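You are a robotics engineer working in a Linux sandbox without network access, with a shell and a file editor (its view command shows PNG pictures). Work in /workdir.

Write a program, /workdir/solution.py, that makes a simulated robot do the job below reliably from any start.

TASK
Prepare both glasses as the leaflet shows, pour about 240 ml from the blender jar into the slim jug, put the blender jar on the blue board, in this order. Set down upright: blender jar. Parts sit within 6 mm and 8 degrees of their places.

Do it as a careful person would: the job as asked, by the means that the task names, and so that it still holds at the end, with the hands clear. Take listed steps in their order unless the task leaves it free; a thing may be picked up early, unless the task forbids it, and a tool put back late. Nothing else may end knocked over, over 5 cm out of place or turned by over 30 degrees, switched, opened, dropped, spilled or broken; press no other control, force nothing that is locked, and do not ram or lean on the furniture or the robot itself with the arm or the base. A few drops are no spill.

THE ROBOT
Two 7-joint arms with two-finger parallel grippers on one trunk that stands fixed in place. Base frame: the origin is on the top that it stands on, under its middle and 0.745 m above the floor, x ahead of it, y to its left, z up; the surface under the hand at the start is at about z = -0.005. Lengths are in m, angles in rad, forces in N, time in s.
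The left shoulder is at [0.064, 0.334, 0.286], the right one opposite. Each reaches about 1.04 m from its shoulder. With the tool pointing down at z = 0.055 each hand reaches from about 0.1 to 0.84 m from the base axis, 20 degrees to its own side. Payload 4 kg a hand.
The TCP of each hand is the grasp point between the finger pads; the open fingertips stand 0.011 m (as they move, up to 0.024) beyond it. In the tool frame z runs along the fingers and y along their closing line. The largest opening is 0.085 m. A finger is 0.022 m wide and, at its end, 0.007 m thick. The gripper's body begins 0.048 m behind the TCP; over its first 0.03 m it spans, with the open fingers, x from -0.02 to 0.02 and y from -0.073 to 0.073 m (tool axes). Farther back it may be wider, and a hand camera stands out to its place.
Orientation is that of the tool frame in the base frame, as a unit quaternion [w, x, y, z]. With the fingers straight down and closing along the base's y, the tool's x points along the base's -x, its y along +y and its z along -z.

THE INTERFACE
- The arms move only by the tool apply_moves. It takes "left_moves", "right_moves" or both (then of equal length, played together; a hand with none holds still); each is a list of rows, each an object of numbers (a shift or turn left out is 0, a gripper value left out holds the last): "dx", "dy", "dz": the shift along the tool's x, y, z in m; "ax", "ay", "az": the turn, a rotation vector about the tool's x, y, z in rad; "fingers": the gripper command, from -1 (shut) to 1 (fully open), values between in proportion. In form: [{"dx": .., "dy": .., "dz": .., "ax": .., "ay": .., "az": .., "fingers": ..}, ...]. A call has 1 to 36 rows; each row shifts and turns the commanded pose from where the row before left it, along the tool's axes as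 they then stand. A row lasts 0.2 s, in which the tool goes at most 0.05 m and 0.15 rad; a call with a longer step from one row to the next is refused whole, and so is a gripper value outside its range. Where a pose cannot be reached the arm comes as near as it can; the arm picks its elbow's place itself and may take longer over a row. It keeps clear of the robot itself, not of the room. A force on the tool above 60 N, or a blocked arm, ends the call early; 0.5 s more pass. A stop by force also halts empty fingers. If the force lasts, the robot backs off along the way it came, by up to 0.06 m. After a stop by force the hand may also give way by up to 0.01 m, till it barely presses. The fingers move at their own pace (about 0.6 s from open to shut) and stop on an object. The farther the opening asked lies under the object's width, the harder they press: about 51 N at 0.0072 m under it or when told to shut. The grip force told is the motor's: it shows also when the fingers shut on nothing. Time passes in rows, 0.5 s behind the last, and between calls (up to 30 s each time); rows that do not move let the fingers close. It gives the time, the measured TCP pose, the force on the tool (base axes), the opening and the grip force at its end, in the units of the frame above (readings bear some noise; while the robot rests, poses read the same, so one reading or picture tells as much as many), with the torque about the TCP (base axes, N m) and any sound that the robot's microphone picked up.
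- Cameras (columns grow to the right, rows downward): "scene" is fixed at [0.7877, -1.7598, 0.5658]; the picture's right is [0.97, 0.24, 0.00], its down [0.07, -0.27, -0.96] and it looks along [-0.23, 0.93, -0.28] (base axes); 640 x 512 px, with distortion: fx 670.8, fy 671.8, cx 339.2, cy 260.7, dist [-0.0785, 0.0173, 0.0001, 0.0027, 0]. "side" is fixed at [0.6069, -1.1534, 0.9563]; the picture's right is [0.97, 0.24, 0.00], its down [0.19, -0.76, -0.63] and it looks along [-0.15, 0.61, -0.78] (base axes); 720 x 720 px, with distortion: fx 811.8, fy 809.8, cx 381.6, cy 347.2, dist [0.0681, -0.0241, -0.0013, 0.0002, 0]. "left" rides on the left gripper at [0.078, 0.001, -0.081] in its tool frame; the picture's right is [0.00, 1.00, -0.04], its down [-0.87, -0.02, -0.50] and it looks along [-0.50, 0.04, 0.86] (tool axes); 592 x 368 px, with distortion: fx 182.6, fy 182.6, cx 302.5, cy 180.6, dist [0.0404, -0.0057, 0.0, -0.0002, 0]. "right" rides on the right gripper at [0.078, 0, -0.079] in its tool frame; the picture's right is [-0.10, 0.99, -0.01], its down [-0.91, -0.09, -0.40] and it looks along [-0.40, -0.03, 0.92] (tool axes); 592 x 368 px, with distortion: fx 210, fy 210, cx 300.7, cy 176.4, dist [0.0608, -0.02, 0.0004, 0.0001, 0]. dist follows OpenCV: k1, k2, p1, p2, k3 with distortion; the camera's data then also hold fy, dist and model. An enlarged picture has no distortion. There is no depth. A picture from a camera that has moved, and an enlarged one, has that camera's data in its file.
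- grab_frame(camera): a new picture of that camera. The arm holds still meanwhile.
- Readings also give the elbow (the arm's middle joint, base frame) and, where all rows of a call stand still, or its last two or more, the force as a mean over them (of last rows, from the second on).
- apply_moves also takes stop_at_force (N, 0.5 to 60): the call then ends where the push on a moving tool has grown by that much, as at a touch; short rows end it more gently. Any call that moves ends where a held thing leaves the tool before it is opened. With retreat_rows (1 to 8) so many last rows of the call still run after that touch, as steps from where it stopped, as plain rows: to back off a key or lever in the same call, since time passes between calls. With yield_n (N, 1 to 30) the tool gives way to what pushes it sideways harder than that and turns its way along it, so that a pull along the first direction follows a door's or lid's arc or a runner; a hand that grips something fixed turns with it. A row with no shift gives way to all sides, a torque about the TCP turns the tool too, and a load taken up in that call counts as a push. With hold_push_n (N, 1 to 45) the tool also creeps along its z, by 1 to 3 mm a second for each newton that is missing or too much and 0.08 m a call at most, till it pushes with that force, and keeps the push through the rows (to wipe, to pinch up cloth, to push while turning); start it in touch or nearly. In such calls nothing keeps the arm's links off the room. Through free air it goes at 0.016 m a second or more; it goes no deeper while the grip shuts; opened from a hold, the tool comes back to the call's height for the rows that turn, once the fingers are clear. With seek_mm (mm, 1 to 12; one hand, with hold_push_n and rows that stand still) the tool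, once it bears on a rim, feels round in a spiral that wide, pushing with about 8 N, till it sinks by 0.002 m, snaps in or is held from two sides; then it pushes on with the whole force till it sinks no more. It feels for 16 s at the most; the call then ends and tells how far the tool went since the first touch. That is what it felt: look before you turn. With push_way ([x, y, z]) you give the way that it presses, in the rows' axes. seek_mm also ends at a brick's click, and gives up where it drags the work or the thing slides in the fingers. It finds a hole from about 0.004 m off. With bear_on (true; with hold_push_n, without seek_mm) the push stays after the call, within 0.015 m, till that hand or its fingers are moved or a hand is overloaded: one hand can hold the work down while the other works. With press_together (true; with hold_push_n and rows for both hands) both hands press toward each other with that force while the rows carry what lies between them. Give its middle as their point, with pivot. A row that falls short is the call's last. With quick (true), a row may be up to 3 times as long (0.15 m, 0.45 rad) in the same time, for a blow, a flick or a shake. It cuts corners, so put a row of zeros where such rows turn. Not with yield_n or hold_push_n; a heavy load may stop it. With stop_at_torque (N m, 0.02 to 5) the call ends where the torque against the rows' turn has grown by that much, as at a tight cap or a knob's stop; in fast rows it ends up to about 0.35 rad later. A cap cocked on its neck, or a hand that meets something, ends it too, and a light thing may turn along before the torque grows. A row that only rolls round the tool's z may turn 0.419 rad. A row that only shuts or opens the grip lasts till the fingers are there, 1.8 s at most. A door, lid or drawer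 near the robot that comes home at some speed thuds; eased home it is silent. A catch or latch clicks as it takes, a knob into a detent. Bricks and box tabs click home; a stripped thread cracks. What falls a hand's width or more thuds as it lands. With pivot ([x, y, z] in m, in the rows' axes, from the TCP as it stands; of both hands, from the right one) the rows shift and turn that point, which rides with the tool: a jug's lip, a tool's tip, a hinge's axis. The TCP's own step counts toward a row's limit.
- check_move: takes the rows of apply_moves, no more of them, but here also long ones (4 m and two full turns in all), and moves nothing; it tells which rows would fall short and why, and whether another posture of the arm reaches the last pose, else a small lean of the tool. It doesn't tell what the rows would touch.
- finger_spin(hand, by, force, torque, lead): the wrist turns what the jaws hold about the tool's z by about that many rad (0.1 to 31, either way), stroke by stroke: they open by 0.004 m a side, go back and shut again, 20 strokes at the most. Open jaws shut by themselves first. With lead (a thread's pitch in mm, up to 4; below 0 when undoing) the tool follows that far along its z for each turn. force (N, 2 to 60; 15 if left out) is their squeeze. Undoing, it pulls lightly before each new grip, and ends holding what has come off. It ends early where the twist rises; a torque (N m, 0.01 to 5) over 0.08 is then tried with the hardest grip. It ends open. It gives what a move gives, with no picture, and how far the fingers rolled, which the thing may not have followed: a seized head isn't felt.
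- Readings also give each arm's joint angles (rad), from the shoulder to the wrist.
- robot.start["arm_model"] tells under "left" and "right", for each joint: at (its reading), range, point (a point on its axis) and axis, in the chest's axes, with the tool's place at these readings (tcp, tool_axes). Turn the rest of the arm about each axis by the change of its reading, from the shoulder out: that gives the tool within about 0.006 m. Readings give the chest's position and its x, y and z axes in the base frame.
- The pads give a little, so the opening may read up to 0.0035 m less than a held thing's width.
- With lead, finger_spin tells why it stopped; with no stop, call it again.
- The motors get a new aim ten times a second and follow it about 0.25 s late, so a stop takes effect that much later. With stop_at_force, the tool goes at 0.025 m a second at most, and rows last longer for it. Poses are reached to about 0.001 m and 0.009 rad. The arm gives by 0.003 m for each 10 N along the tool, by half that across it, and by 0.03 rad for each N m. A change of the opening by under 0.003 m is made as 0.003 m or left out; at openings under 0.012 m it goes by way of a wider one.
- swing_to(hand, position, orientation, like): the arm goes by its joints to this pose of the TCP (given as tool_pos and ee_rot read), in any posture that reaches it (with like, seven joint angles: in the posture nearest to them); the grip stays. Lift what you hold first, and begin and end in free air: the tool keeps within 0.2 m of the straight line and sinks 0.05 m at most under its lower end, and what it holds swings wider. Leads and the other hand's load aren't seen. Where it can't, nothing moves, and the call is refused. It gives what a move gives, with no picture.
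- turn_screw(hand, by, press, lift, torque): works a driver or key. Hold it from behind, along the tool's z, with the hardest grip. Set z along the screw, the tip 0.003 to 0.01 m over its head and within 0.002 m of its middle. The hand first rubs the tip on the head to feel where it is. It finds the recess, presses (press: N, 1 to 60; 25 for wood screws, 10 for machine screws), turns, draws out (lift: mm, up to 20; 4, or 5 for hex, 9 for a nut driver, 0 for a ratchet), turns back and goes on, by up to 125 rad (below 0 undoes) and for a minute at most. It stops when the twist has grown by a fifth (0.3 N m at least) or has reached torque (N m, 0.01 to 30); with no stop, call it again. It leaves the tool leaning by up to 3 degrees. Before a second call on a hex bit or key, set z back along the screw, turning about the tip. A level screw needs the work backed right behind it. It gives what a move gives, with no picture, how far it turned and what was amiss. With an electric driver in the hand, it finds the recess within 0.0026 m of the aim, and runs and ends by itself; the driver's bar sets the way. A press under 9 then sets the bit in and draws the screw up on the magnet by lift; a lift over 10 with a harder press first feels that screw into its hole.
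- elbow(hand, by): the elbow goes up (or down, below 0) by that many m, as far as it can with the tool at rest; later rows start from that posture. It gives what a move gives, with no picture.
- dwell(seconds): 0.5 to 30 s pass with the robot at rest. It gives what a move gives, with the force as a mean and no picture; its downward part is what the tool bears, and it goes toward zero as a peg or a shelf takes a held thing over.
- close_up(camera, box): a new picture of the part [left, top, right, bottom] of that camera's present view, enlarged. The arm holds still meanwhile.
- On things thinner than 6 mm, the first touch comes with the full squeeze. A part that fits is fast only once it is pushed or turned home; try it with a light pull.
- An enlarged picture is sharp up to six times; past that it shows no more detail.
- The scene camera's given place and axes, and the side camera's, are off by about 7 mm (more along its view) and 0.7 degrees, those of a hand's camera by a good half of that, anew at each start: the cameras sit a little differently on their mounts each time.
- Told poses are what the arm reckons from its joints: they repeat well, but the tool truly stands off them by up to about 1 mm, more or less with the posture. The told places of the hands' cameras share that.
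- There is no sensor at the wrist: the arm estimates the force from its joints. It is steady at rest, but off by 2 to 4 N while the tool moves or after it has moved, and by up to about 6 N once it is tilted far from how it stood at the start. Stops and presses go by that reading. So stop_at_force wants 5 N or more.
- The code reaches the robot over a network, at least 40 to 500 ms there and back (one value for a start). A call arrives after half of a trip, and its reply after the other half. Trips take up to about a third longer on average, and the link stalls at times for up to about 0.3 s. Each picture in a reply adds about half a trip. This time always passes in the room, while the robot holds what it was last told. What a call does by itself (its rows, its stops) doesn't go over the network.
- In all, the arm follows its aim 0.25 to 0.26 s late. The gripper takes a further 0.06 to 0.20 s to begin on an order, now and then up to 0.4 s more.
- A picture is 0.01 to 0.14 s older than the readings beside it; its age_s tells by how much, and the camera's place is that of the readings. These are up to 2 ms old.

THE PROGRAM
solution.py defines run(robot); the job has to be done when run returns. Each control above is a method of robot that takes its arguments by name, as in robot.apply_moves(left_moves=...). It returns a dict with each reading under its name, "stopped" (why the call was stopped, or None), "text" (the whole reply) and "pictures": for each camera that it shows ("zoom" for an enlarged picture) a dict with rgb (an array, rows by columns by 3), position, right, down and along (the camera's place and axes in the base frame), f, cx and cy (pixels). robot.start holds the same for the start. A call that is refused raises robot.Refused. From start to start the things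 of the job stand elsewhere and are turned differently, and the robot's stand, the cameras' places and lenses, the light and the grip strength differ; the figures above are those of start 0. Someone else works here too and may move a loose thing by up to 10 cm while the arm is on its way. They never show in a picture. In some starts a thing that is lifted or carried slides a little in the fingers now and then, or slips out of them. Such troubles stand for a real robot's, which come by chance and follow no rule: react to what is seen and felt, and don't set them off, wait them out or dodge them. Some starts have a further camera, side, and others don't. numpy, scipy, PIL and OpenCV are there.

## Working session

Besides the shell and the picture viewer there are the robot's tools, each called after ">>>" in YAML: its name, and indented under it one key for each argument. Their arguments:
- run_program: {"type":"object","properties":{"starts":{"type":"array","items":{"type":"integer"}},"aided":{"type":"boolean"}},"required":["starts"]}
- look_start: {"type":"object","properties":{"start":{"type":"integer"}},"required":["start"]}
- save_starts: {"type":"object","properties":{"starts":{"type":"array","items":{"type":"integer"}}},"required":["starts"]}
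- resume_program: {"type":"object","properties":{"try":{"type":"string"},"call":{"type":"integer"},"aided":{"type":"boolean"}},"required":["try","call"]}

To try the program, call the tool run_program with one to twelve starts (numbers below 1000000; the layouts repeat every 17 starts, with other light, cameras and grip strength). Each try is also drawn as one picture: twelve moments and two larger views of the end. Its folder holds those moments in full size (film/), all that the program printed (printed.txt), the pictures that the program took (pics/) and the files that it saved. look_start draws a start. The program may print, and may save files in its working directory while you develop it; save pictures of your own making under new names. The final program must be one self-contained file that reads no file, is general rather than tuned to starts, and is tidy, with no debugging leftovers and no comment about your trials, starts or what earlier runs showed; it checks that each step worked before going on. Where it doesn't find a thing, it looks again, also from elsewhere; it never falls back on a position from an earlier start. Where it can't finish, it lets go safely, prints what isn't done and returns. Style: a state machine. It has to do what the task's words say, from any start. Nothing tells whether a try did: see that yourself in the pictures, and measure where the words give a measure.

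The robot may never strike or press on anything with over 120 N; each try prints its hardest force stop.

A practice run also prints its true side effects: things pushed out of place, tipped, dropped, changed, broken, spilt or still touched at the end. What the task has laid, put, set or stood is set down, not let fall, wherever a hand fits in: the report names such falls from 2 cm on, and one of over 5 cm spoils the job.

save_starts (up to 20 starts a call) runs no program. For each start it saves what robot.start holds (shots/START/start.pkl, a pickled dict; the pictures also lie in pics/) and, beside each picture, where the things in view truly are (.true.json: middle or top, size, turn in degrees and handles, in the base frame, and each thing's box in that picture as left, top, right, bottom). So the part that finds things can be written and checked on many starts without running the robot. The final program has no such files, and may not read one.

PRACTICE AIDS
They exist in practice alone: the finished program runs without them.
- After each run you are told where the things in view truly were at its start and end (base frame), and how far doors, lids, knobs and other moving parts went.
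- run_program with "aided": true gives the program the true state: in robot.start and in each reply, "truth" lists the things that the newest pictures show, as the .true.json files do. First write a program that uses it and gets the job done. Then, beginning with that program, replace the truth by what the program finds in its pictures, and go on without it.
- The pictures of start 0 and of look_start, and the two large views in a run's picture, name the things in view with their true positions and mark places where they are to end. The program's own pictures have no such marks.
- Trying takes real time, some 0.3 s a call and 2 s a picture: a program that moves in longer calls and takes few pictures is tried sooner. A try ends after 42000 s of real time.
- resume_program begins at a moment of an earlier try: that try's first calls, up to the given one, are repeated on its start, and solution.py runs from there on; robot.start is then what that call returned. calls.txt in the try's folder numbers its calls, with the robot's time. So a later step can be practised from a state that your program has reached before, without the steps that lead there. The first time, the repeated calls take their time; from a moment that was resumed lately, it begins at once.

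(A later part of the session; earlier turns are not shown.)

```bash
cd /workdir && ls && wc -l src/* && cat src/a_geom.py src/b_arm.py
```

```text
base.py
dv.py
e_pour.py
g1.py
leaf0.py
mont.py
pics
runs
shots
solution.py
src
start0
strip.py
tab.py
tab.txt
tab2.py
tmp
   91 src/a_geom.py
  164 src/b_arm.py
   76 src/x_collect.py
   31 src/x_spy.py
  362 total
"""Prepare two glasses as the leaflet shows, pour 240 ml into the slim jug, park the blender jar.

The right arm does the job and finds everything with its own camera. The work is a state
machine (class Job): each state does one step, checks it and names the state that follows.
Lengths are in m and angles in rad; heights of things are taken from the board's top.
"""
from collections import namedtuple

import cv2
import numpy as np
from scipy.optimize import brentq, least_squares
from scipy.spatial.transform import Rotation

rad = np.radians
UP = np.array([0.0, 0.0, 1.0])
FINGERS_DOWN = np.diag([-1.0, 1.0, -1.0])
Pose = namedtuple("Pose", "p R")


class Trouble(Exception):
    """A step did not go as it should."""


# ---------------------------------------------------------------- geometry

def wrap(angle, period=2 * np.pi):
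    return (angle + period / 2) % period - period / 2


def unit(v):
    return v / np.linalg.norm(v, axis=-1, keepdims=True)


def toward(angle):
    """The level unit vector(s) with this bearing."""
    return np.stack([np.cos(angle), np.sin(angle), np.zeros_like(angle, float)], axis=-1)


def bearing(v):
    return np.arctan2(v[..., 1], v[..., 0])


def apart(a, b):
    """The distance seen from above."""
    return np.linalg.norm((a - b)[..., :2], axis=-1)


def at_height(p, z):
    return np.array([p[0], p[1], z])


def turn(vector):
    return Rotation.from_rotvec(vector).as_matrix()


def turn_vector(R):
    return Rotation.from_matrix(R).as_rotvec()


def yawed(angle):
    return turn([0, 0, angle])


def pitched(angle):
    return turn([0, angle, 0])


def shifted(pose, by):
    return Pose(pose.p + by, pose.R)


def backed(pose, by):
    """The pose drawn back along the fingers."""
    return shifted(pose, -by * pose.R[:, 2])


def chain(a, b):
    return Pose(a.p + a.R @ b.p, a.R @ b.R)


def inverse(a):
    return Pose(-a.R.T @ a.p, a.R.T)


def lean_and_heading(R):
    """Split a tool orientation into a lean (a level rotation vector) and a turn about the vertical."""
    axis = np.cross(-UP, R[:, 2])
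    lean = axis * np.arctan2(np.linalg.norm(axis), -R[2, 2]) / max(np.linalg.norm(axis), 1e-9)
    return lean, bearing(-(turn(-lean) @ R)[:, 0])


# ---------------------------------------------------------------- the arm

WIDEST = 0.085


def fingertip(width):
    """How far the fingertips stand beyond the TCP at this opening."""
    return np.sqrt(0.0575 ** 2 - (width / 2 - 0.0057) ** 2) - 0.033


def hand_balls(width):
    """Balls (x, y, z, radius) in the tool frame that cover the fingers, gripper, camera and wrist."""
    end, half = fingertip(width), width / 2
    balls = [(0, 0, -0.1, 0.04), (0, 0, -0.13, 0.042), (0.085, 0, -0.092, 0.022), (0.055, 0, -0.11, 0.015),
             (-0.045, 0, -0.105, 0.025), (0.055, 0.025, -0.155, 0.028), (0.055, -0.025, -0.155, 0.028)]
    balls += [(0, 0, -z, 0.05) for z in (0.17, 0.22, 0.27, 0.31)]
    for side in (-1, 1):
        balls += [(x, side * (half + 0.0065), end - z, 0.0065) for x in (-0.005, 0.005) for z in (0.005, 0.017, 0.03)]
        balls += [(0, side * (half + 0.016), end - 0.052, 0.018), (0, side * (half / 2 + 0.038), -0.052, 0.018),
                  (0, side * 0.056, -0.078, 0.019)]
    return np.array(balls)


class Arm:
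    """The right arm: absolute poses on top of the robot's relative rows."""

    def __init__(self, robot):
        self.robot = robot
        model = robot.start["arm_model"]["right"]
        joints = np.array(model["point"])
        self.shoulder = np.array([*joints[0, :2], joints[1, 2]]) + robot.start["chest position"]
        self.upper = np.linalg.norm(joints[3] - joints[1])
        self.fore = np.linalg.norm(joints[5] - joints[3])
        self.hand = np.linalg.norm(model["tcp"] - joints[5])
        self.read(robot.start)
        self.aim = self.pose

    def read(self, reply):
        w, x, y, z = reply["right_ee_rot"]
        self.pose = Pose(np.array(reply["right_tool_pos"]), Rotation.from_quat([x, y, z, w]).as_matrix())
        self.width = reply["right_gripper_width"]
        self.squeeze = reply["right_grip_force"]
        self.force = np.array(reply["right_ft_force"])
        self.elbow = np.array(reply["right_elbow"])

    def wrist(self, pose):
        return pose.p - self.hand * pose.R[:, 2] - self.shoulder

    def ease(self, pose):
        """How far (in rad, roughly) the joints stay from their ends with the elbow up; below 0: out of reach."""
        wrist = self.wrist(pose)
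        span = np.linalg.norm(wrist)
        bend = (span ** 2 - self.upper ** 2 - self.fore ** 2) / (2 * self.upper * self.fore)
        if abs(bend) >= 1:
            return -1.0
        elbow = np.arccos(bend)
        hinge = unit(np.cross(UP, wrist))
        dip = np.arctan2(self.upper * np.sin(elbow), self.fore + self.upper * bend)
        forearm = (np.cos(dip) * wrist + np.sin(dip) * np.cross(hinge, wrist)) / span
        along, across = pose.R[:, 2], -pose.R[:, 1]
        knuckle = unit(np.cross(forearm, along))
        nod = np.arccos(np.clip(forearm @ along, -1, 1))
        twist = np.arccos(np.clip(hinge @ knuckle, -1, 1))
        roll = np.arccos(np.clip(knuckle @ across, -1, 1))
        return min(elbow - 0.3, 2.42 - elbow, nod - 0.35, 1.96 - nod, 1.6 - twist, 2.85 - roll,
                   5 * (np.hypot(*wrist[:2]) - 0.17))

    def home_heading(self, p):
        """The heading at this place that has the last joint in the middle of its range."""
        return bearing(p - self.shoulder) + np.pi

    def way(self, start, goal, step=0.04, swing=0.14):
        """Poses from start to goal, turning the way round that the last joint allows."""
        ends = []
        for pose in (start, goal):
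            lean, heading = lean_and_heading(pose.R)
            home = bearing(self.wrist(pose)) + np.pi
            ends.append((lean, home + wrap(heading - home)))
        (lean0, heading0), (lean1, heading1) = ends
        if abs(wrap(heading1 - heading0)) < 0.3 and apart(start.p, goal.p) < 0.08:
            heading1 = heading0 + wrap(heading1 - heading0)
        angle = abs(heading1 - heading0) + np.linalg.norm(lean1 - lean0)
        count = int(np.ceil(max(np.linalg.norm(goal.p - start.p) / step, angle / swing, 1)))
        return [Pose(start.p + t * (goal.p - start.p),
                     turn(lean0 + t * (lean1 - lean0)) @ yawed(heading0 + t * (heading1 - heading0)) @ FINGERS_DOWN)
                for t in np.arange(1, count + 1) / count]

    def follow(self, poses, width=None, rest=0, **options):
        """One row for each pose. Returns why the robot stopped early, or None."""
        poses = list(poses) + [poses[-1]] * rest
        for first in range(0, len(poses), 36):
            part = [self.aim] + poses[first:first + 36]
            rows = []
            for before, after in zip(part, part[1:]):
                step = chain(inverse(before), after)
                rows.append(dict(zip(("dx", "dy", "dz", "ax", "ay", "az"), map(float, [*step.p, *turn_vector(step.R)]))))
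            if width is not None:
                rows[0]["fingers"] = float(np.clip(2 * width / WIDEST - 1, -1, 1))
            reply = self.robot.apply_moves(right_moves=rows, **options)
            self.read(reply)
            self.aim = part[-1]
            if reply["stopped"]:
                on_line = "row's line" in reply["stopped"]
                self.aim = self.nearest_on(part) if on_line else self.pose
                return reply["stopped"]
            miss = chain(inverse(self.aim), self.pose)
            if np.linalg.norm(miss.p) > 0.012 or np.linalg.norm(turn_vector(miss.R)) > 0.08:
                self.swing(self.pose)
                return "the arm fell short"
        return None

    def nearest_on(self, poses):
        """The pose on this path that is nearest to the measured one."""
        found = []
        for a, b in zip(poses, poses[1:]):
            line = b.p - a.p
            t = np.clip((self.pose.p - a.p) @ line / max(line @ line, 1e-12), 0, 1)
            found.append(Pose(a.p + t * line, a.R @ turn(t * turn_vector(a.R.T @ b.R))))
        return min(found, key=lambda pose: np.linalg.norm(pose.p - self.pose.p))

    def move(self, *goals, width=None, rest=0, step=0.04, swing=0.14):
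        """Go through free air by way of these poses."""
        poses = [self.aim]
        for goal in goals:
            poses += self.way(poses[-1], goal, step, swing)
        stopped = self.follow(poses[1:], width, rest)
        if stopped:
            raise Trouble(stopped)

    def travel(self, goal, height, **options):
        """Rise to this height, cross over and come down on the goal."""
        ends = [shifted(pose, UP * (height - pose.p[2])) for pose in (self.aim, goal) if pose.p[2] < height - 0.002]
        self.move(*ends, goal, **options)

    def feel(self, goal, force, step=0.005):
        """Creep toward the goal till something pushes back. Returns how far short of it that was."""
        stopped = self.follow(self.way(self.aim, goal, step), stop_at_force=force)
        if stopped and "as much as was asked" not in stopped:
            raise Trouble(stopped)
        return np.linalg.norm(goal.p - self.aim.p)

    def jaws(self, width):
        self.follow([self.aim], width)
        return self.width

    def wait(self, seconds):
        self.read(self.robot.dwell(seconds=seconds))

    def raise_elbow(self):
        """Long turns let the elbow wander sideways; put it back on top."""
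        if abs((self.elbow - self.shoulder) @ unit(np.cross(UP, self.wrist(self.pose)))) > 0.08:
            self.swing(self.aim)

    def swing(self, pose):
        """Go by the joints to this pose, with the elbow up."""
        x, y, z, w = map(float, Rotation.from_matrix(pose.R).as_quat())
        reach = float(bearing(self.wrist(pose)))
        roll = float(wrap(lean_and_heading(pose.R)[1] - reach - np.pi))
        reply = self.robot.swing_to(hand="right", position=[float(v) for v in pose.p], orientation=[w, x, y, z],
                                    like=[reach, 0.3, 0.0, 1.5, 0.0, 1.3, roll])
        self.read(reply)
        self.aim = self.pose if reply["stopped"] else pose
```

```bash
cd /workdir && cat src/x_spy.py src/x_collect.py && cat dv.py mont.py strip.py base.py
```

```text
import pickle as _pickle, time as _time
class Spy:
    """dev wrapper: logs truth with each picture and reports unexplained moves"""
    def __init__(s,robot):
        s.r=robot; s.start=robot.start; s.Refused=robot.Refused; s.log=[]; s.tag=''; s.T=[]; s.t=0; s.p=np.zeros(3); s.n=0; s.last=robot.start; s.note(robot.start)
    def note(s,r):
        if 'time' in r: s.t=r['time']; s.p=np.array(r.get('right_tool_pos',s.p)); s.last=r
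        new=[t for t in r.get('truth',[]) if 'size' in t]
        for name in set(t['name'] for t in new):
            A=[t for t in s.T if t['name']==name]; B=[t for t in new if t['name']==name]
            pairs=sorted((np.linalg.norm(np.subtract(a['centre'],b['centre'])),i,j) for i,a in enumerate(A) for j,b in enumerate(B))
            ua=set();ub=set()
            for d,i,j in pairs:
                if i in ua or j in ub or (d>0.01 and ('sweet' in name or len(A)<len(B))): continue
                ua.add(i);ub.add(j)
                if d>0.008 and np.linalg.norm(s.p-B[j]['centre'])>0.11: print('!!MOVED',s.n,s.t,name,A[i]['centre'],A[i]['yaw'],'->',B[j]['centre'],B[j]['yaw'],B[j]['tilt'],'hand',s.p)
                A[i].update(B[j])
            s.T+=[dict(b) for j,b in enumerate(B) if j not in ub]
    def __getattr__(s,name):
        def call(**kw):
            r=getattr(s.r,name)(**kw); s.n+=1; s.note(r)
            if r['stopped'] and 'as much as was asked' not in r['stopped']: print('!!STOP',s.n,s.t,r['stopped'][:110])
            for l in r['text'].split('\n'):
                if 'sound' in l or 'heard' in l or 'thud' in l: print('!!SOUND',s.n,s.t,l)
            if r['pictures']: s.log.append(dict(tag=s.tag,n=s.n,kw=kw,truth=[dict(t) for t in s.T],pos=s.last['right_tool_pos'],rot=s.last['right_ee_rot'],width=s.last['right_gripper_width'],joints=s.last['right_joint angles']))
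            return r
        return call
    def all(s,name): return sorted([t for t in s.T if name in t['name']],key=lambda t:t['centre'][0])
    def near(s,name,p): return min(s.all(name),key=lambda t:np.linalg.norm(t['centre']-p),default=None)
    def dump(s): _pickle.dump(s.log,open('log.pkl','wb'))

def run(robot):
    spy=Spy(robot)
    try: work(spy)
    except Trouble as e: print('TROUBLE',spy.tag,e)
    finally: spy.dump()
def work(robot):
    np.set_printoptions(suppress=True,precision=4)
    arm=Arm(robot); pic=robot.start['pictures']['right']
    cam=chain(inverse(arm.pose),Pose(pic['position'],np.c_[pic['right'],pic['down'],pic['along']]))
    b=robot.all('blue board')[0]; z0=b['foot_top_z'][1]; by=rad(b['yaw']); B=at_height(b['centre'],z0); H=z0+0.2
    def look_pose(c,heading,h,tilt=17,roll=0):
        R=yawed(heading)@FINGERS_DOWN@turn([rad(roll),rad(tilt),0]); return Pose(at_height(c,z0+h)-R@cam.p,R)
    def over(c,h):
        C=[(look_pose(c,arm.home_heading(c)+rad(d),h,t),t,d) for d in (0,-40,40,-80,80) for t in (22,14,6)]
        return max(C,key=lambda x:min(arm.ease(x[0]),0.25)+x[1]*0.002-abs(x[2])*0.0005)[0]
    def shot(tag,c=None,half=None):
        robot.tag=tag
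        if tag.split()[0] in ('over','stand','ice','lime'):
            j=robot.last['right_joint angles']; n=robot.n; arm.raise_elbow()
            if robot.n>n: print('elbow',j,robot.last['right_joint angles']); arm.wait(0.5)
        if c is None: return robot.grab_frame(camera='right')
        C=chain(arm.pose,cam); q=C.R.T@(c-C.p); u=pic['cx']+pic['f']*q[0]/q[2]; v=pic['cy']+pic['f']*q[1]/q[2]; h=half*pic['f']/q[2]
        return robot.close_up(camera='right',box=[int(max(0,u-h)),int(max(0,v-h)),int(min(592,u+h)),int(min(368,v+h))])
    def rel(tag,name,ref,yaw=0):
        t=robot.near(name,ref); print(tag,robot.n,robot.t,name,((np.array(t['centre'])-ref)@yawed(yaw)*1000).round(1),'yaw',round(wrap(t['yaw']-np.degrees(yaw),180)),'tilt',t['tilt'],'w',arm.width,arm.squeeze,'F',arm.force,'err',((arm.pose.p-arm.aim.p)*1000).round(1))
    for k,(x,y,h,hd,tilt,roll) in enumerate([(0,0,0.40,0,17,0),(-0.17,0.0,0.34,-90,25,0),(0.12,-0.10,0.32,-100,0,0),(0.2,0.02,0.33,-20,40,0),(0.12,0.06,0.34,85,15,0),(-0.10,-0.08,0.31,100,45,0)]):
        pose=look_pose(B+yawed(by)@[x,y,0],by+np.pi+rad(hd),h,tilt,roll)
        if k==0: arm.swing(pose)
        arm.move(pose,rest=3); shot('survey'); print('ease %.2f'%arm.ease(pose),robot.last['right_joint angles'])
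    for name,half in (('teak',0.14),('saucer',0.065),('juice glass',0.055),('ice cube',0.05),('lime',0.06),('blender',0.09),('slim',0.08)):
        for t in robot.all(name)[:1 if name=='lime' else 2]:
            c=np.array(t['centre']) if name!='lime' else np.mean([t['centre'] for t in robot.all(name)],0)
            arm.move(over(c,0.30),rest=3); shot('over '+name,at_height(c,t['foot_top_z'][1]),half)
    def best(cands): return max(cands,key=lambda c:min(map(arm.ease,c)))
    def seats():
        s=robot.all('teak')[0]; return [at_height(s['centre'],z0+0.012)+k*0.062*toward(rad(s['yaw'])) for k in (-1,1)],rad(s['yaw'])
    for i,t in enumerate(robot.all('saucer')):
        c=at_height(t['centre'],z0); seat=seats()[0][i]; out=by-rad((35,60)[i])
        def G(c,s):
            R=yawed(out)@pitched(rad(37))@yawed(s*np.pi/2)@FINGERS_DOWN; return Pose(c+toward(out)*0.0405+UP*0.006-R[:,2]*fingertip(0.004),R)
        g,q=best([(G(c,s),G(seat,s)) for s in (-1,1)])
        arm.travel(backed(g,0.035),H,width=0.018,rest=2); shot('pre saucer'); print('short',arm.feel(g,10)); arm.jaws(0); rel('grip','saucer',c,out)
        arm.move(shifted(g,UP*0.04),rest=2); shot('held saucer'); rel('lift','saucer',c+UP*0.04,out)
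        arm.travel(shifted(q,UP*0.015),q.p[2]+0.03,rest=2); shot('above saucer'); print('short',arm.feel(shifted(q,-UP*0.003),6,0.002)); rel('down','saucer',seat,out)
        arm.jaws(0.015); arm.move(backed(arm.aim,0.035)); rel('left','saucer',seat,out)
    arm.travel(over(np.mean(seats()[0],0),0.3),H,width=WIDEST,rest=3); shot('stand saucers',np.mean(seats()[0],0),0.14)
    for i,t in enumerate(robot.all('juice glass')):
        c=at_height(t['centre'],z0); seat=at_height(robot.near('saucer',seats()[0][i])['centre'],z0+0.016)
        R=yawed(seats()[1]+np.pi)@FINGERS_DOWN@pitched(rad(12*i)); g=Pose(c+UP*0.06,R); q=Pose(seat+UP*0.06,R)
        arm.travel(shifted(g,UP*0.045),H,width=WIDEST,rest=2); shot('pre glass'); print('short',arm.feel(g,10)); arm.jaws(0.064); rel('grip','juice glass',c)
        arm.move(shifted(g,UP*0.06),rest=2); shot('held glass'); rel('lift','juice glass',c+UP*0.06)
        arm.travel(shifted(q,UP*0.025),q.p[2]+0.045,rest=2); print('short',arm.feel(shifted(q,-UP*0.004),6,0.002)); rel('down','juice glass',seat)
        arm.jaws(WIDEST); arm.move(shifted(arm.aim,UP*0.05)); rel('left','juice glass',seat)
    arm.travel(over(np.mean(seats()[0],0),0.3),H,width=WIDEST,rest=3); shot('stand glasses',np.mean(seats()[0],0),0.14)
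    for i,t in enumerate(robot.all('ice cube')):
        c=np.array(t['centre']); rim=at_height(robot.near('juice glass',seats()[0][i])['centre'],z0+0.095); sy=seats()[1]
        off=UP*(0.0005+fingertip(0.033))
        g,=best([(Pose(c+off,yawed(rad(t['yaw'])+k*np.pi)@FINGERS_DOWN),) for k in (0,1)])
        q=Pose(rim+UP*(fingertip(0.033)-0.035),yawed(sy+np.pi)@FINGERS_DOWN)
        arm.travel(shifted(g,UP*0.03),H,width=0.046,rest=2); shot('pre ice'); print('short',arm.feel(g,10)); arm.jaws(0.026); rel('grip','ice cube',c)
        arm.move(shifted(g,UP*0.03),rest=2); shot('held ice'); rel('lift','ice cube',c+UP*0.03)
        arm.travel(shifted(q,UP*0.065),q.p[2]+0.075,rest=2); shot('above ice'); print('short',arm.feel(q,6)); rel('down','ice cube',rim,sy)
        arm.jaws(0.0365); rel('open','ice cube',rim,sy); arm.move(shifted(arm.aim,UP*0.06),step=0.015)
        arm.travel(over(rim,0.28),H-0.05,width=WIDEST,rest=3); shot('ice in',rim,0.045); rel('left','ice cube',rim,sy); rel('left','juice glass',rim,sy)
    for i,t in enumerate(robot.all('lime')):
        c=np.array(t['centre']); sy=seats()[1]+rad((150,30)[i]); goal=at_height(robot.near('juice glass',seats()[0][i])['centre'],z0+0.091)+0.035*toward(sy)
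        off=UP*(0.007+fingertip(0.006))
        g,=best([(Pose(c+off,yawed(rad(t['yaw'])+k*np.pi)@FINGERS_DOWN),) for k in (0,1)])
        q,=best([(Pose(goal+off,yawed(sy+k*np.pi)@FINGERS_DOWN),) for k in (0,1)])
        arm.travel(shifted(g,UP*0.03),H,width=0.025,rest=2); shot('pre lime'); print('short',arm.feel(g,10)); arm.jaws(0.003); rel('grip','lime',c)
        arm.move(shifted(g,UP*0.03),step=0.006,rest=2); shot('held lime'); rel('lift','lime',c+UP*0.03)
        arm.travel(shifted(q,UP*0.035),H,rest=2); shot('above lime'); print('short',arm.feel(shifted(q,-UP*0.001),6,0.002)); rel('down','lime',goal,sy)
        arm.jaws(0.02); arm.move(shifted(arm.aim,UP*0.04)); rel('left','lime',goal,sy)
        arm.travel(over(seats()[0][i],0.28),H-0.05,width=WIDEST,rest=3); shot('lime on',seats()[0][i]+UP*0.08,0.065)
    print('DONE')
import json,cv2,numpy as np,glob,os
np.set_printoptions(suppress=True,precision=4,linewidth=170)
def load(f):
    f=f.replace('.png','').replace('.json','')
    d=json.load(open(f+'.json'))
    for k in ('position','right','down','along','dist'):
        if k in d: d[k]=np.array(d[k],float)
    d['rgb']=cv2.imread(f+'.png')[...,::-1].copy()
    return d
def save(f,rgb): cv2.imwrite(f,np.ascontiguousarray(rgb[...,::-1]) if rgb.ndim==3 else rgb)
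import sys
from PIL import Image
out=sys.argv[1]; cols=int(sys.argv[2]); w=int(sys.argv[3])
ims=[Image.open(f).convert('RGB') for f in sys.argv[4:]]
ims=[im.resize((w,int(im.height*w/im.width)),Image.LANCZOS) for im in ims]
h=max(i.height for i in ims)
W=Image.new('RGB',(cols*w,h*((len(ims)+cols-1)//cols)))
for i,im in enumerate(ims): W.paste(im,((i%cols)*w,(i//cols)*h))
W.save(out)
import sys
from PIL import Image
out=sys.argv[1]; cols=int(sys.argv[2]); box=eval(sys.argv[3]); sc=float(sys.argv[4])
ims=[Image.open(f).convert('RGB').crop(box) for f in sys.argv[5:]]
ims=[im.resize((int(im.width*sc),int(im.height*sc)),Image.LANCZOS) for im in ims]
w,h=ims[0].size
W=Image.new('RGB',(cols*w,h*((len(ims)+cols-1)//cols)))
for i,im in enumerate(ims): W.paste(im,((i%cols)*w,(i//cols)*h))
W.save(out)
import numpy as np, cv2, pickle
from scipy.spatial.transform import Rotation as Rot
def quat_R(q): return Rot.from_quat([q[1],q[2],q[3],q[0]]).as_matrix()
def R_quat(R):
    q=Rot.from_matrix(R).as_quat(); return [float(q[3]),float(q[0]),float(q[1]),float(q[2])]
def Rz(a): return Rot.from_rotvec([0,0,a]).as_matrix()
DOWN=np.diag([-1.,1,-1])
def project(pic,P):
    P=np.atleast_2d(P)-pic['position']
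    z=P@pic['along']; x=P@pic['right']/z; y=P@pic['down']/z
    d=pic.get('dist')
    if d is not None:
        r2=x*x+y*y; k=1+d[0]*r2+d[1]*r2*r2
        x,y=x*k+2*d[2]*x*y+d[3]*(r2+2*x*x), y*k+d[2]*(r2+2*y*y)+2*d[3]*x*y
    return np.c_[pic['cx']+pic['f']*x,pic['cy']+pic.get('fy',pic['f'])*y]
class Arm:
    def __init__(s,robot):
        s.robot=robot; s.take(robot.start); s.cp=s.p.copy(); s.cR=s.R.copy()
    def take(s,r):
        s.r=r; s.p=np.array(r['right_tool_pos']); s.R=quat_R(r['right_ee_rot'])
    def go(s,p=None,R=None,fingers=None,step=0.045,turn=0.14,hold=0,**kw):
        p=s.cp if p is None else np.array(p,float); R=s.cR if R is None else R
        rv=Rot.from_matrix(s.cR.T@R).as_rotvec()
        n=int(max(1,np.ceil(np.linalg.norm(p-s.cp)/step),np.ceil(np.linalg.norm(rv)/turn)))
        rows=[];Rk=s.cR
        for i in range(n):
            d=Rk.T@(p-s.cp)/n
            row=dict(zip(['dx','dy','dz','ax','ay','az'],map(float,[*d,*(rv/n)])))
            if fingers is not None: row['fingers']=fingers
            rows.append(row); Rk=Rk@Rot.from_rotvec(rv/n).as_matrix()
        rows+=[{'dx':0.0}]*hold
        for i in range(0,len(rows),36):
            r=s.robot.apply_moves(right_moves=rows[i:i+36],**kw); s.take(r)
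            if r['stopped']: break
        if r['stopped']: print('STOP',r['stopped']); s.cp=s.p.copy(); s.cR=s.R.copy()
        else: s.cp=p.copy(); s.cR=R.copy()
        return r
def zoom(robot,cam,pic,P,half):
    u,v=project(pic,P)[0]
    h=half*pic['f']/((np.array(P)-pic['position'])@pic['along'])
    H,W=pic['rgb'].shape[:2]
    box=[int(max(0,u-h)),int(max(0,v-h)),int(min(W,u+h)),int(min(H,v+h))]
    return robot.close_up(camera=cam,box=box)
def Rx(a): return Rot.from_rotvec([a,0,0]).as_matrix()
def Ry(a): return Rot.from_rotvec([0,a,0]).as_matrix()
rad=np.radians
def U(a): return np.array([np.cos(a),np.sin(a),0])
Z=np.array([0,0,1.])
def wrap(a): return (a+np.pi)%(2*np.pi)-np.pi
def tip(w):
    return 0.0609+np.sqrt(0.0575**2-(w/2+0.0075-0.0132)**2)+0.0445-0.1384
def azim(p): return np.arctan2(p[1]+0.33,p[0]-0.06)
def head(psi,p):
    "choose psi or psi+pi with the camera on the far side"
    return psi if abs(wrap(psi-azim(p)-np.pi))<=np.pi/2 else psi+np.pi
def things(r,name): return [t for t in r['truth'] if t['name']==name]
def near(r,name,p):
    L=things(r,name)
    return min(L,key=lambda t:np.linalg.norm(np.array(t['centre'])-p)) if L else None
def show(tag,a,name):
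    t=near(a.r,name,a.p)
    print(tag,'t',a.r['time'],'p',a.p,'w',a.r['right_gripper_width'],'gf',a.r['right_grip_force'],'F',a.r['right_ft_force'],t and (t['centre'],t['yaw'],t['tilt']))
def fing(w): return float(np.clip(w/0.085*2-1,-1,1))
def swing(a,p,R,like=None):
    kw={} if like is None else {'like':like}
    r=a.robot.swing_to(hand='right',position=[float(x) for x in p],orientation=R_quat(R),**kw); a.take(r); a.cp=np.array(p,float); a.cR=R.copy()
    if r['stopped']: print('SWING STOP',r['stopped'])
def travel(a,p,psi,lean=np.eye(3),fingers=None):
    "move with the heading turning the way joint 7 allows"
    x=a.cR[:,0]; cur=np.arctan2(-x[1],-x[0])
    c=wrap(cur-azim(a.cp)-np.pi)+azim(a.cp)+np.pi; t=wrap(psi-azim(p)-np.pi)+azim(p)+np.pi
    if abs(t-c)>2.5: a.go((a.cp+p)/2,Rz((c+t)/2)@DOWN,fingers)
    a.go(p,Rz(psi)@DOWN@lean,fingers)
def follow(a,poses,**kw):
    rows=[]; p,R=a.cp,a.cR
    for q,S in poses:
        rows.append(dict(zip(['dx','dy','dz','ax','ay','az'],map(float,[*(R.T@(q-p)),*Rot.from_matrix(R.T@S).as_rotvec()])))); p,R=q,S
    for i in range(0,len(rows),36):
        r=a.robot.apply_moves(right_moves=rows[i:i+36],**kw); a.take(r)
        if r['stopped']: print('STOP',r['stopped']); a.cp=a.p.copy(); a.cR=a.R.copy(); return
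    a.cp,a.cR=p,R
```

```bash
cd /workdir && ls runs && cat runs/012_start1/printed.txt | cut -c1-260 | tail -70
```

```text
002_start0
004_start0
005_start0
006_start0
007_start0
008_start0
009_start0
010_start1
010_start5
010_start9
011_start1
012_start1
012_start11
012_start5
012_start9
ease 0.56 [-0.737, 0.07, -0.298, 1.861, 0.168, 0.942, -0.48]
ease 0.32 [-0.143, 0.349, -0.194, 1.796, 0.347, 1.368, -2.594]
ease 0.56 [-0.698, 0.719, -0.106, 1.018, 0.072, 1.408, -1.976]
ease 0.28 [-0.405, 0.593, -0.021, 1.59, 0.913, 0.637, -1.463]
ease 0.67 [-1.19, 0.85, -0.993, 1.138, 0.461, 1.33, 1.007]
ease 0.32 [-1.995, 1.044, -1.375, 1.843, 0.264, 1.086, 1.518]
elbow [-2.613, 0.724, -1.709, 2.258, 0.4, 0.993, 1.255] [-1.709, 0.086, -0.222, 2.272, -0.37, 1.016, 2.32]
elbow [-1.1, 0.702, -0.675, 1.454, 0.641, 0.792, -0.457] [-0.403, 0.63, 0.515, 1.489, -0.482, 0.744, 0.379]
short 0.0
grip 41 87.0 saucer [-0.1 -1.   9. ] yaw 67 tilt 0 w 0.0048 51.8 F [-1.6 -0.8  2.8] err [-0.5  0.3  0.1]
lift 43 88.5 saucer [ 0.9 -1.1  8. ] yaw 67 tilt 1 w 0.0048 51.8 F [-0.8 -0.4  0. ] err [-0.7 -0.2 -0.2]
short 0.0042286009722572945
down 46 94.2 saucer [ 0.1 -0.6  9. ] yaw 67 tilt 1 w 0.0048 51.2 F [-0.1 -0.9  1.9] err [-0.1  0.6  0. ]
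left 48 96.3 saucer [ 0.1 -0.6  9. ] yaw 67 tilt 0 w 0.0148 0.0 F [-1.3 -0.6  0.5] err [-0.4  0.  -0.6]
short 0.0
grip 52 103.7 saucer [1.  0.3 9. ] yaw 68 tilt 0 w 0.0048 51.3 F [-1.4 -0.2  3.6] err [ 0.1  0.5 -0.3]
lift 54 105.2 saucer [ 1.3 -0.6  8. ] yaw 68 tilt 1 w 0.0048 51.1 F [-2.4  0.   0.7] err [-0.4  0.4 -0.7]
short 0.004128600972257292
down 57 111.0 saucer [ 0.9 -0.2 10. ] yaw 68 tilt 1 w 0.0048 51.6 F [-0.9 -0.3  0.9] err [0.2 0.2 0. ]
left 59 113.8 saucer [ 0.9 -0.2  9. ] yaw 68 tilt 0 w 0.0148 0.1 F [-0.5  0.   2.4] err [ 0.1  0.4 -0.1]
short 0.0
grip 65 125.8 juice glass [ 0.  0. 39.] yaw -11 tilt 0 w 0.072 53.7 F [-0.2 -1.1  1.2] err [ 0.1  0.1 -0.3]
lift 67 127.3 juice glass [-1.  0. 39.] yaw -11 tilt 0 w 0.072 54.1 F [-1.  -1.3 -0.3] err [-0.5  0.4 -0.4]
short 0.003500000000000003
down 69 133.7 juice glass [ 0.  1. 39.] yaw -11 tilt 0 w 0.072 53.6 F [-0.5 -1.2  2.1] err [0.  0.8 0. ]
left 71 136.1 juice glass [ 0.  1. 39.] yaw -11 tilt 0 w 0.0852 0.0 F [-1.4 -0.4  0.7] err [-0.3  0.1  0.3]
short 0.0
grip 75 144.2 juice glass [ 0.  0. 39.] yaw -21 tilt 0 w 0.0728 53.4 F [-0.3 -0.8  1.3] err [-0.4  0.1 -0.1]
lift 77 145.8 juice glass [ 0.  0. 40.] yaw -21 tilt 0 w 0.0728 53.9 F [-0.6 -1.3 -0.8] err [-0.1  0.   0.1]
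short 0.003799999999999998
down 79 152.2 juice glass [ 0.  0. 39.] yaw -21 tilt 0 w 0.0728 53.5 F [-0.5  0.3  1.1] err [-0.3  0.5  0. ]
left 81 154.4 juice glass [ 0.  0. 39.] yaw -21 tilt 0 w 0.0852 0.1 F [-0.6 -0.9  0.5] err [-0.7  0.4  0. ]
short 0.0
grip 87 166.7 ice cube [0. 1. 0.] yaw 25 tilt 0 w 0.0328 32.3 F [-0.3 -0.4  0.8] err [-0.4  0.2  0.1]
lift 89 168.0 ice cube [ 0.  1. -0.] yaw 25 tilt 0 w 0.0328 32.8 F [ 0.  -0.2  1.1] err [-0.2  0.2  0. ]
short 0.0
down 92 176.7 ice cube [ -2.  -1. -35.] yaw 1 tilt 0 w 0.0328 32.9 F [-1.1 -1.5  1.3] err [-1.2  0.3  0.3]
open 93 177.8 ice cube [  2.4  -1.8 -60. ] yaw 9 tilt 0 w 0.0364 0.1 F [-0.7 -1.2  1.9] err [-1.   0.4  0.7]
elbow [0.738, 0.391, 1.14, 2.176, -0.152, 0.527, -0.71] [-0.274, 0.258, -0.168, 2.136, 0.639, 0.656, -1.538]
left 98 187.5 ice cube [  1.6  -1.2 -60. ] yaw 9 tilt 0 w 0.0848 0.1 F [-1.2 -0.2  0.8] err [-0.  -0.1 -0.1]
left 98 187.5 juice glass [ -1.2  -1.6 -40. ] yaw 43 tilt 0 w 0.0848 0.1 F [-1.2 -0.2  0.8] err [-0.  -0.1 -0.1]
short 0.0
grip 102 195.3 ice cube [-1.  0.  0.] yaw -90 tilt 0 w 0.0328 33.2 F [ 0.2 -1.9  0.7] err [-0.1  0.  -0.1]
lift 104 196.6 ice cube [-1.  0. -0.] yaw -90 tilt 0 w 0.0328 33.2 F [ 0.1 -1.8  0.4] err [-0.3  0.   0.2]
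short 0.0
down 107 203.6 ice cube [ -0.6  -0.8 -34. ] yaw 0 tilt 0 w 0.0328 32.3 F [-0.9 -0.3 -0.6] err [0.1 0.1 1. ]
open 108 204.7 ice cube [ -5.4   2.7 -60. ] yaw 5 tilt 0 w 0.036 0.1 F [-0.7 -0.3 -0.3] err [0.2 0.3 0.8]
left 111 209.4 ice cube [-56.5 -31.9  36. ] yaw 24 tilt 14 w 0.036 0.1 F [-1.1 -0.4 -0.3] err [-0.1 -0.1  0.3]
left 111 209.4 juice glass [-50.8 -27.4  58. ] yaw 55 tilt 14 w 0.036 0.1 F [-1.1 -0.4 -0.3] err [-0.1 -0.1  0.3]
!!MOVED 112 214.4 big ice cube [0.46, -0.594, 0.133] 150.0 -> [0.452, -0.605, 0.035] 145.0 5 hand [ 0.2479 -0.3704  0.1138]
!!MOVED 112 214.4 juice glass [0.467, -0.596, 0.155] -179.0 -> [0.462, -0.605, 0.056] 179.0 5 hand [ 0.2479 -0.3704  0.1138]
!!MOVED 112 214.4 steel glass saucer [0.519, -0.621, 0.023] 140.0 -> [0.623, -0.619, 0.018] 118.0 12 hand [ 0.2479 -0.3704  0.1138]
!!SOUND 112 214.4 heard: thud
TROUBLE ice in the arm fell short
                                                                                                                                                                                                                                                                    
```

```bash
cd /workdir && for s in 5 9 11; do echo == $s; grep -n -A40 "grip .* ice" runs/012_start$s/printed.txt | cut -c1-220 | head -40; done; tail -20 runs/012_start1/calls.txt | cut -c1-250
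```

```text
== 5
35:grip 89 186.3 ice cube [0. 0. 0.] yaw 56 tilt 0 w 0.0328 34.6 F [-0.8  1.3  0.2] err [-0.3 -1.   0.1]
36-lift 91 187.8 ice cube [1. 1. 0.] yaw 56 tilt 0 w 0.0328 34.2 F [0.  1.2 0.6] err [-0.2 -0.2 -0.4]
37-short 0.0
38-down 94 197.2 ice cube [  2.2  -0.6 -36. ] yaw 1 tilt 0 w 0.0328 33.3 F [-0.2  0.9  0.3] err [-0.2 -0.8  0.1]
39-open 95 199.0 ice cube [  0.7   0.7 -60. ] yaw 1 tilt 0 w 0.036 0.0 F [-0.2  1.   0.4] err [-0.1 -0.8  0.4]
40-left 98 205.2 ice cube [ -9.4 -35.9  35. ] yaw 69 tilt 22 w 0.036 0.1 F [-1.3  2.  -3.3] err [ 0.  -0.7  0.3]
41-left 98 205.2 juice glass [-10.4 -31.   58. ] yaw -30 tilt 22 w 0.036 0.1 F [-1.3  2.  -3.3] err [ 0.  -0.7  0.3]
42-TROUBLE ice in the arm fell short
43-                                                                                                                                                                                                                         
== 9
34:grip 87 158.4 ice cube [0. 0. 0.] yaw -16 tilt 0 w 0.0328 45.4 F [ 0.6 -0.1  0.4] err [ 1.  -0.9 -0.5]
35-lift 89 159.7 ice cube [0. 0. 0.] yaw -16 tilt 0 w 0.0328 45.2 F [ 0.5  1.3 -1.3] err [ 0.7 -1.2 -0.1]
36-short 0.0
37-down 92 166.6 ice cube [ -0.7   0.7 -35. ] yaw 1 tilt 0 w 0.0328 45.3 F [ 0.4  0.9 -0.1] err [ 0.7 -1.  -0.3]
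38-open 93 167.7 ice cube [  0.7  -0.7 -60. ] yaw 1 tilt 0 w 0.0359 0.0 F [ 0.5  0.6 -0.7] err [ 0.7 -1.4 -0.1]
39-left 96 172.7 ice cube [-36.3  16.5  32. ] yaw -18 tilt 22 w 0.0359 0.1 F [ 2.1 -0.3 -1.2] err [ 0.8 -0.8  0.1]
40-left 96 172.7 juice glass [-32.6  14.6  56. ] yaw 16 tilt 22 w 0.0359 0.1 F [ 2.1 -0.3 -1.2] err [ 0.8 -0.8  0.1]
41-TROUBLE ice in the arm fell short
42-                                                                                                                                                                                                                         
== 11
35:grip 89 158.1 ice cube [0. 0. 0.] yaw 18 tilt 0 w 0.0329 39.2 F [ 0.  -0.2  0.5] err [ 0.5 -0.3 -0.8]
36-lift 91 159.3 ice cube [0. 0. 0.] yaw 18 tilt 0 w 0.0329 39.5 F [-0.5  0.2 -1.3] err [ 0.   0.3 -0.6]
37-short 0.0
38-down 94 167.6 ice cube [  0.7   0.7 -36. ] yaw 0 tilt 0 w 0.0329 39.3 F [-0.9  0.4 -1. ] err [ 0.8  0.5 -0.8]
39-open 95 169.1 ice cube [ -2.9   1.3 -60. ] yaw 3 tilt 0 w 0.0359 0.1 F [-0.9  0.2 -0.1] err [ 1.   0.4 -0.6]
40-left 98 172.9 ice cube [-40.5   2.8  28. ] yaw -16 tilt 22 w 0.0359 0.0 F [-0.4  1.3 -2.3] err [ 0.9 -0.1 -1. ]
41-left 98 172.9 juice glass [-36.3   4.5  51. ] yaw 55 tilt 22 w 0.0359 0.0 F [-0.4  1.3 -2.3] err [ 0.9 -0.1 -1. ]
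42-TROUBLE ice in the arm fell short
43-                                                                                                                                                                                                                         
94 179.5 s apply_moves
95 182.0 s apply_moves
96 186.3 s swing_to
97 187.5 s dwell
98 187.7 s close_up
99 191.3 s apply_moves
100 191.5 s grab_frame
101 193.5 s apply_moves
102 195.3 s apply_moves
103 196.6 s apply_moves
104 196.8 s grab_frame
105 199.8 s apply_moves
106 200.0 s grab_frame
107 203.6 s apply_moves
108 204.7 s apply_moves
109 206.4 s apply_moves
110 209.4 s apply_moves
111 209.7 s close_up
112 214.4 s apply_moves
113 215.3 s swing_to
```

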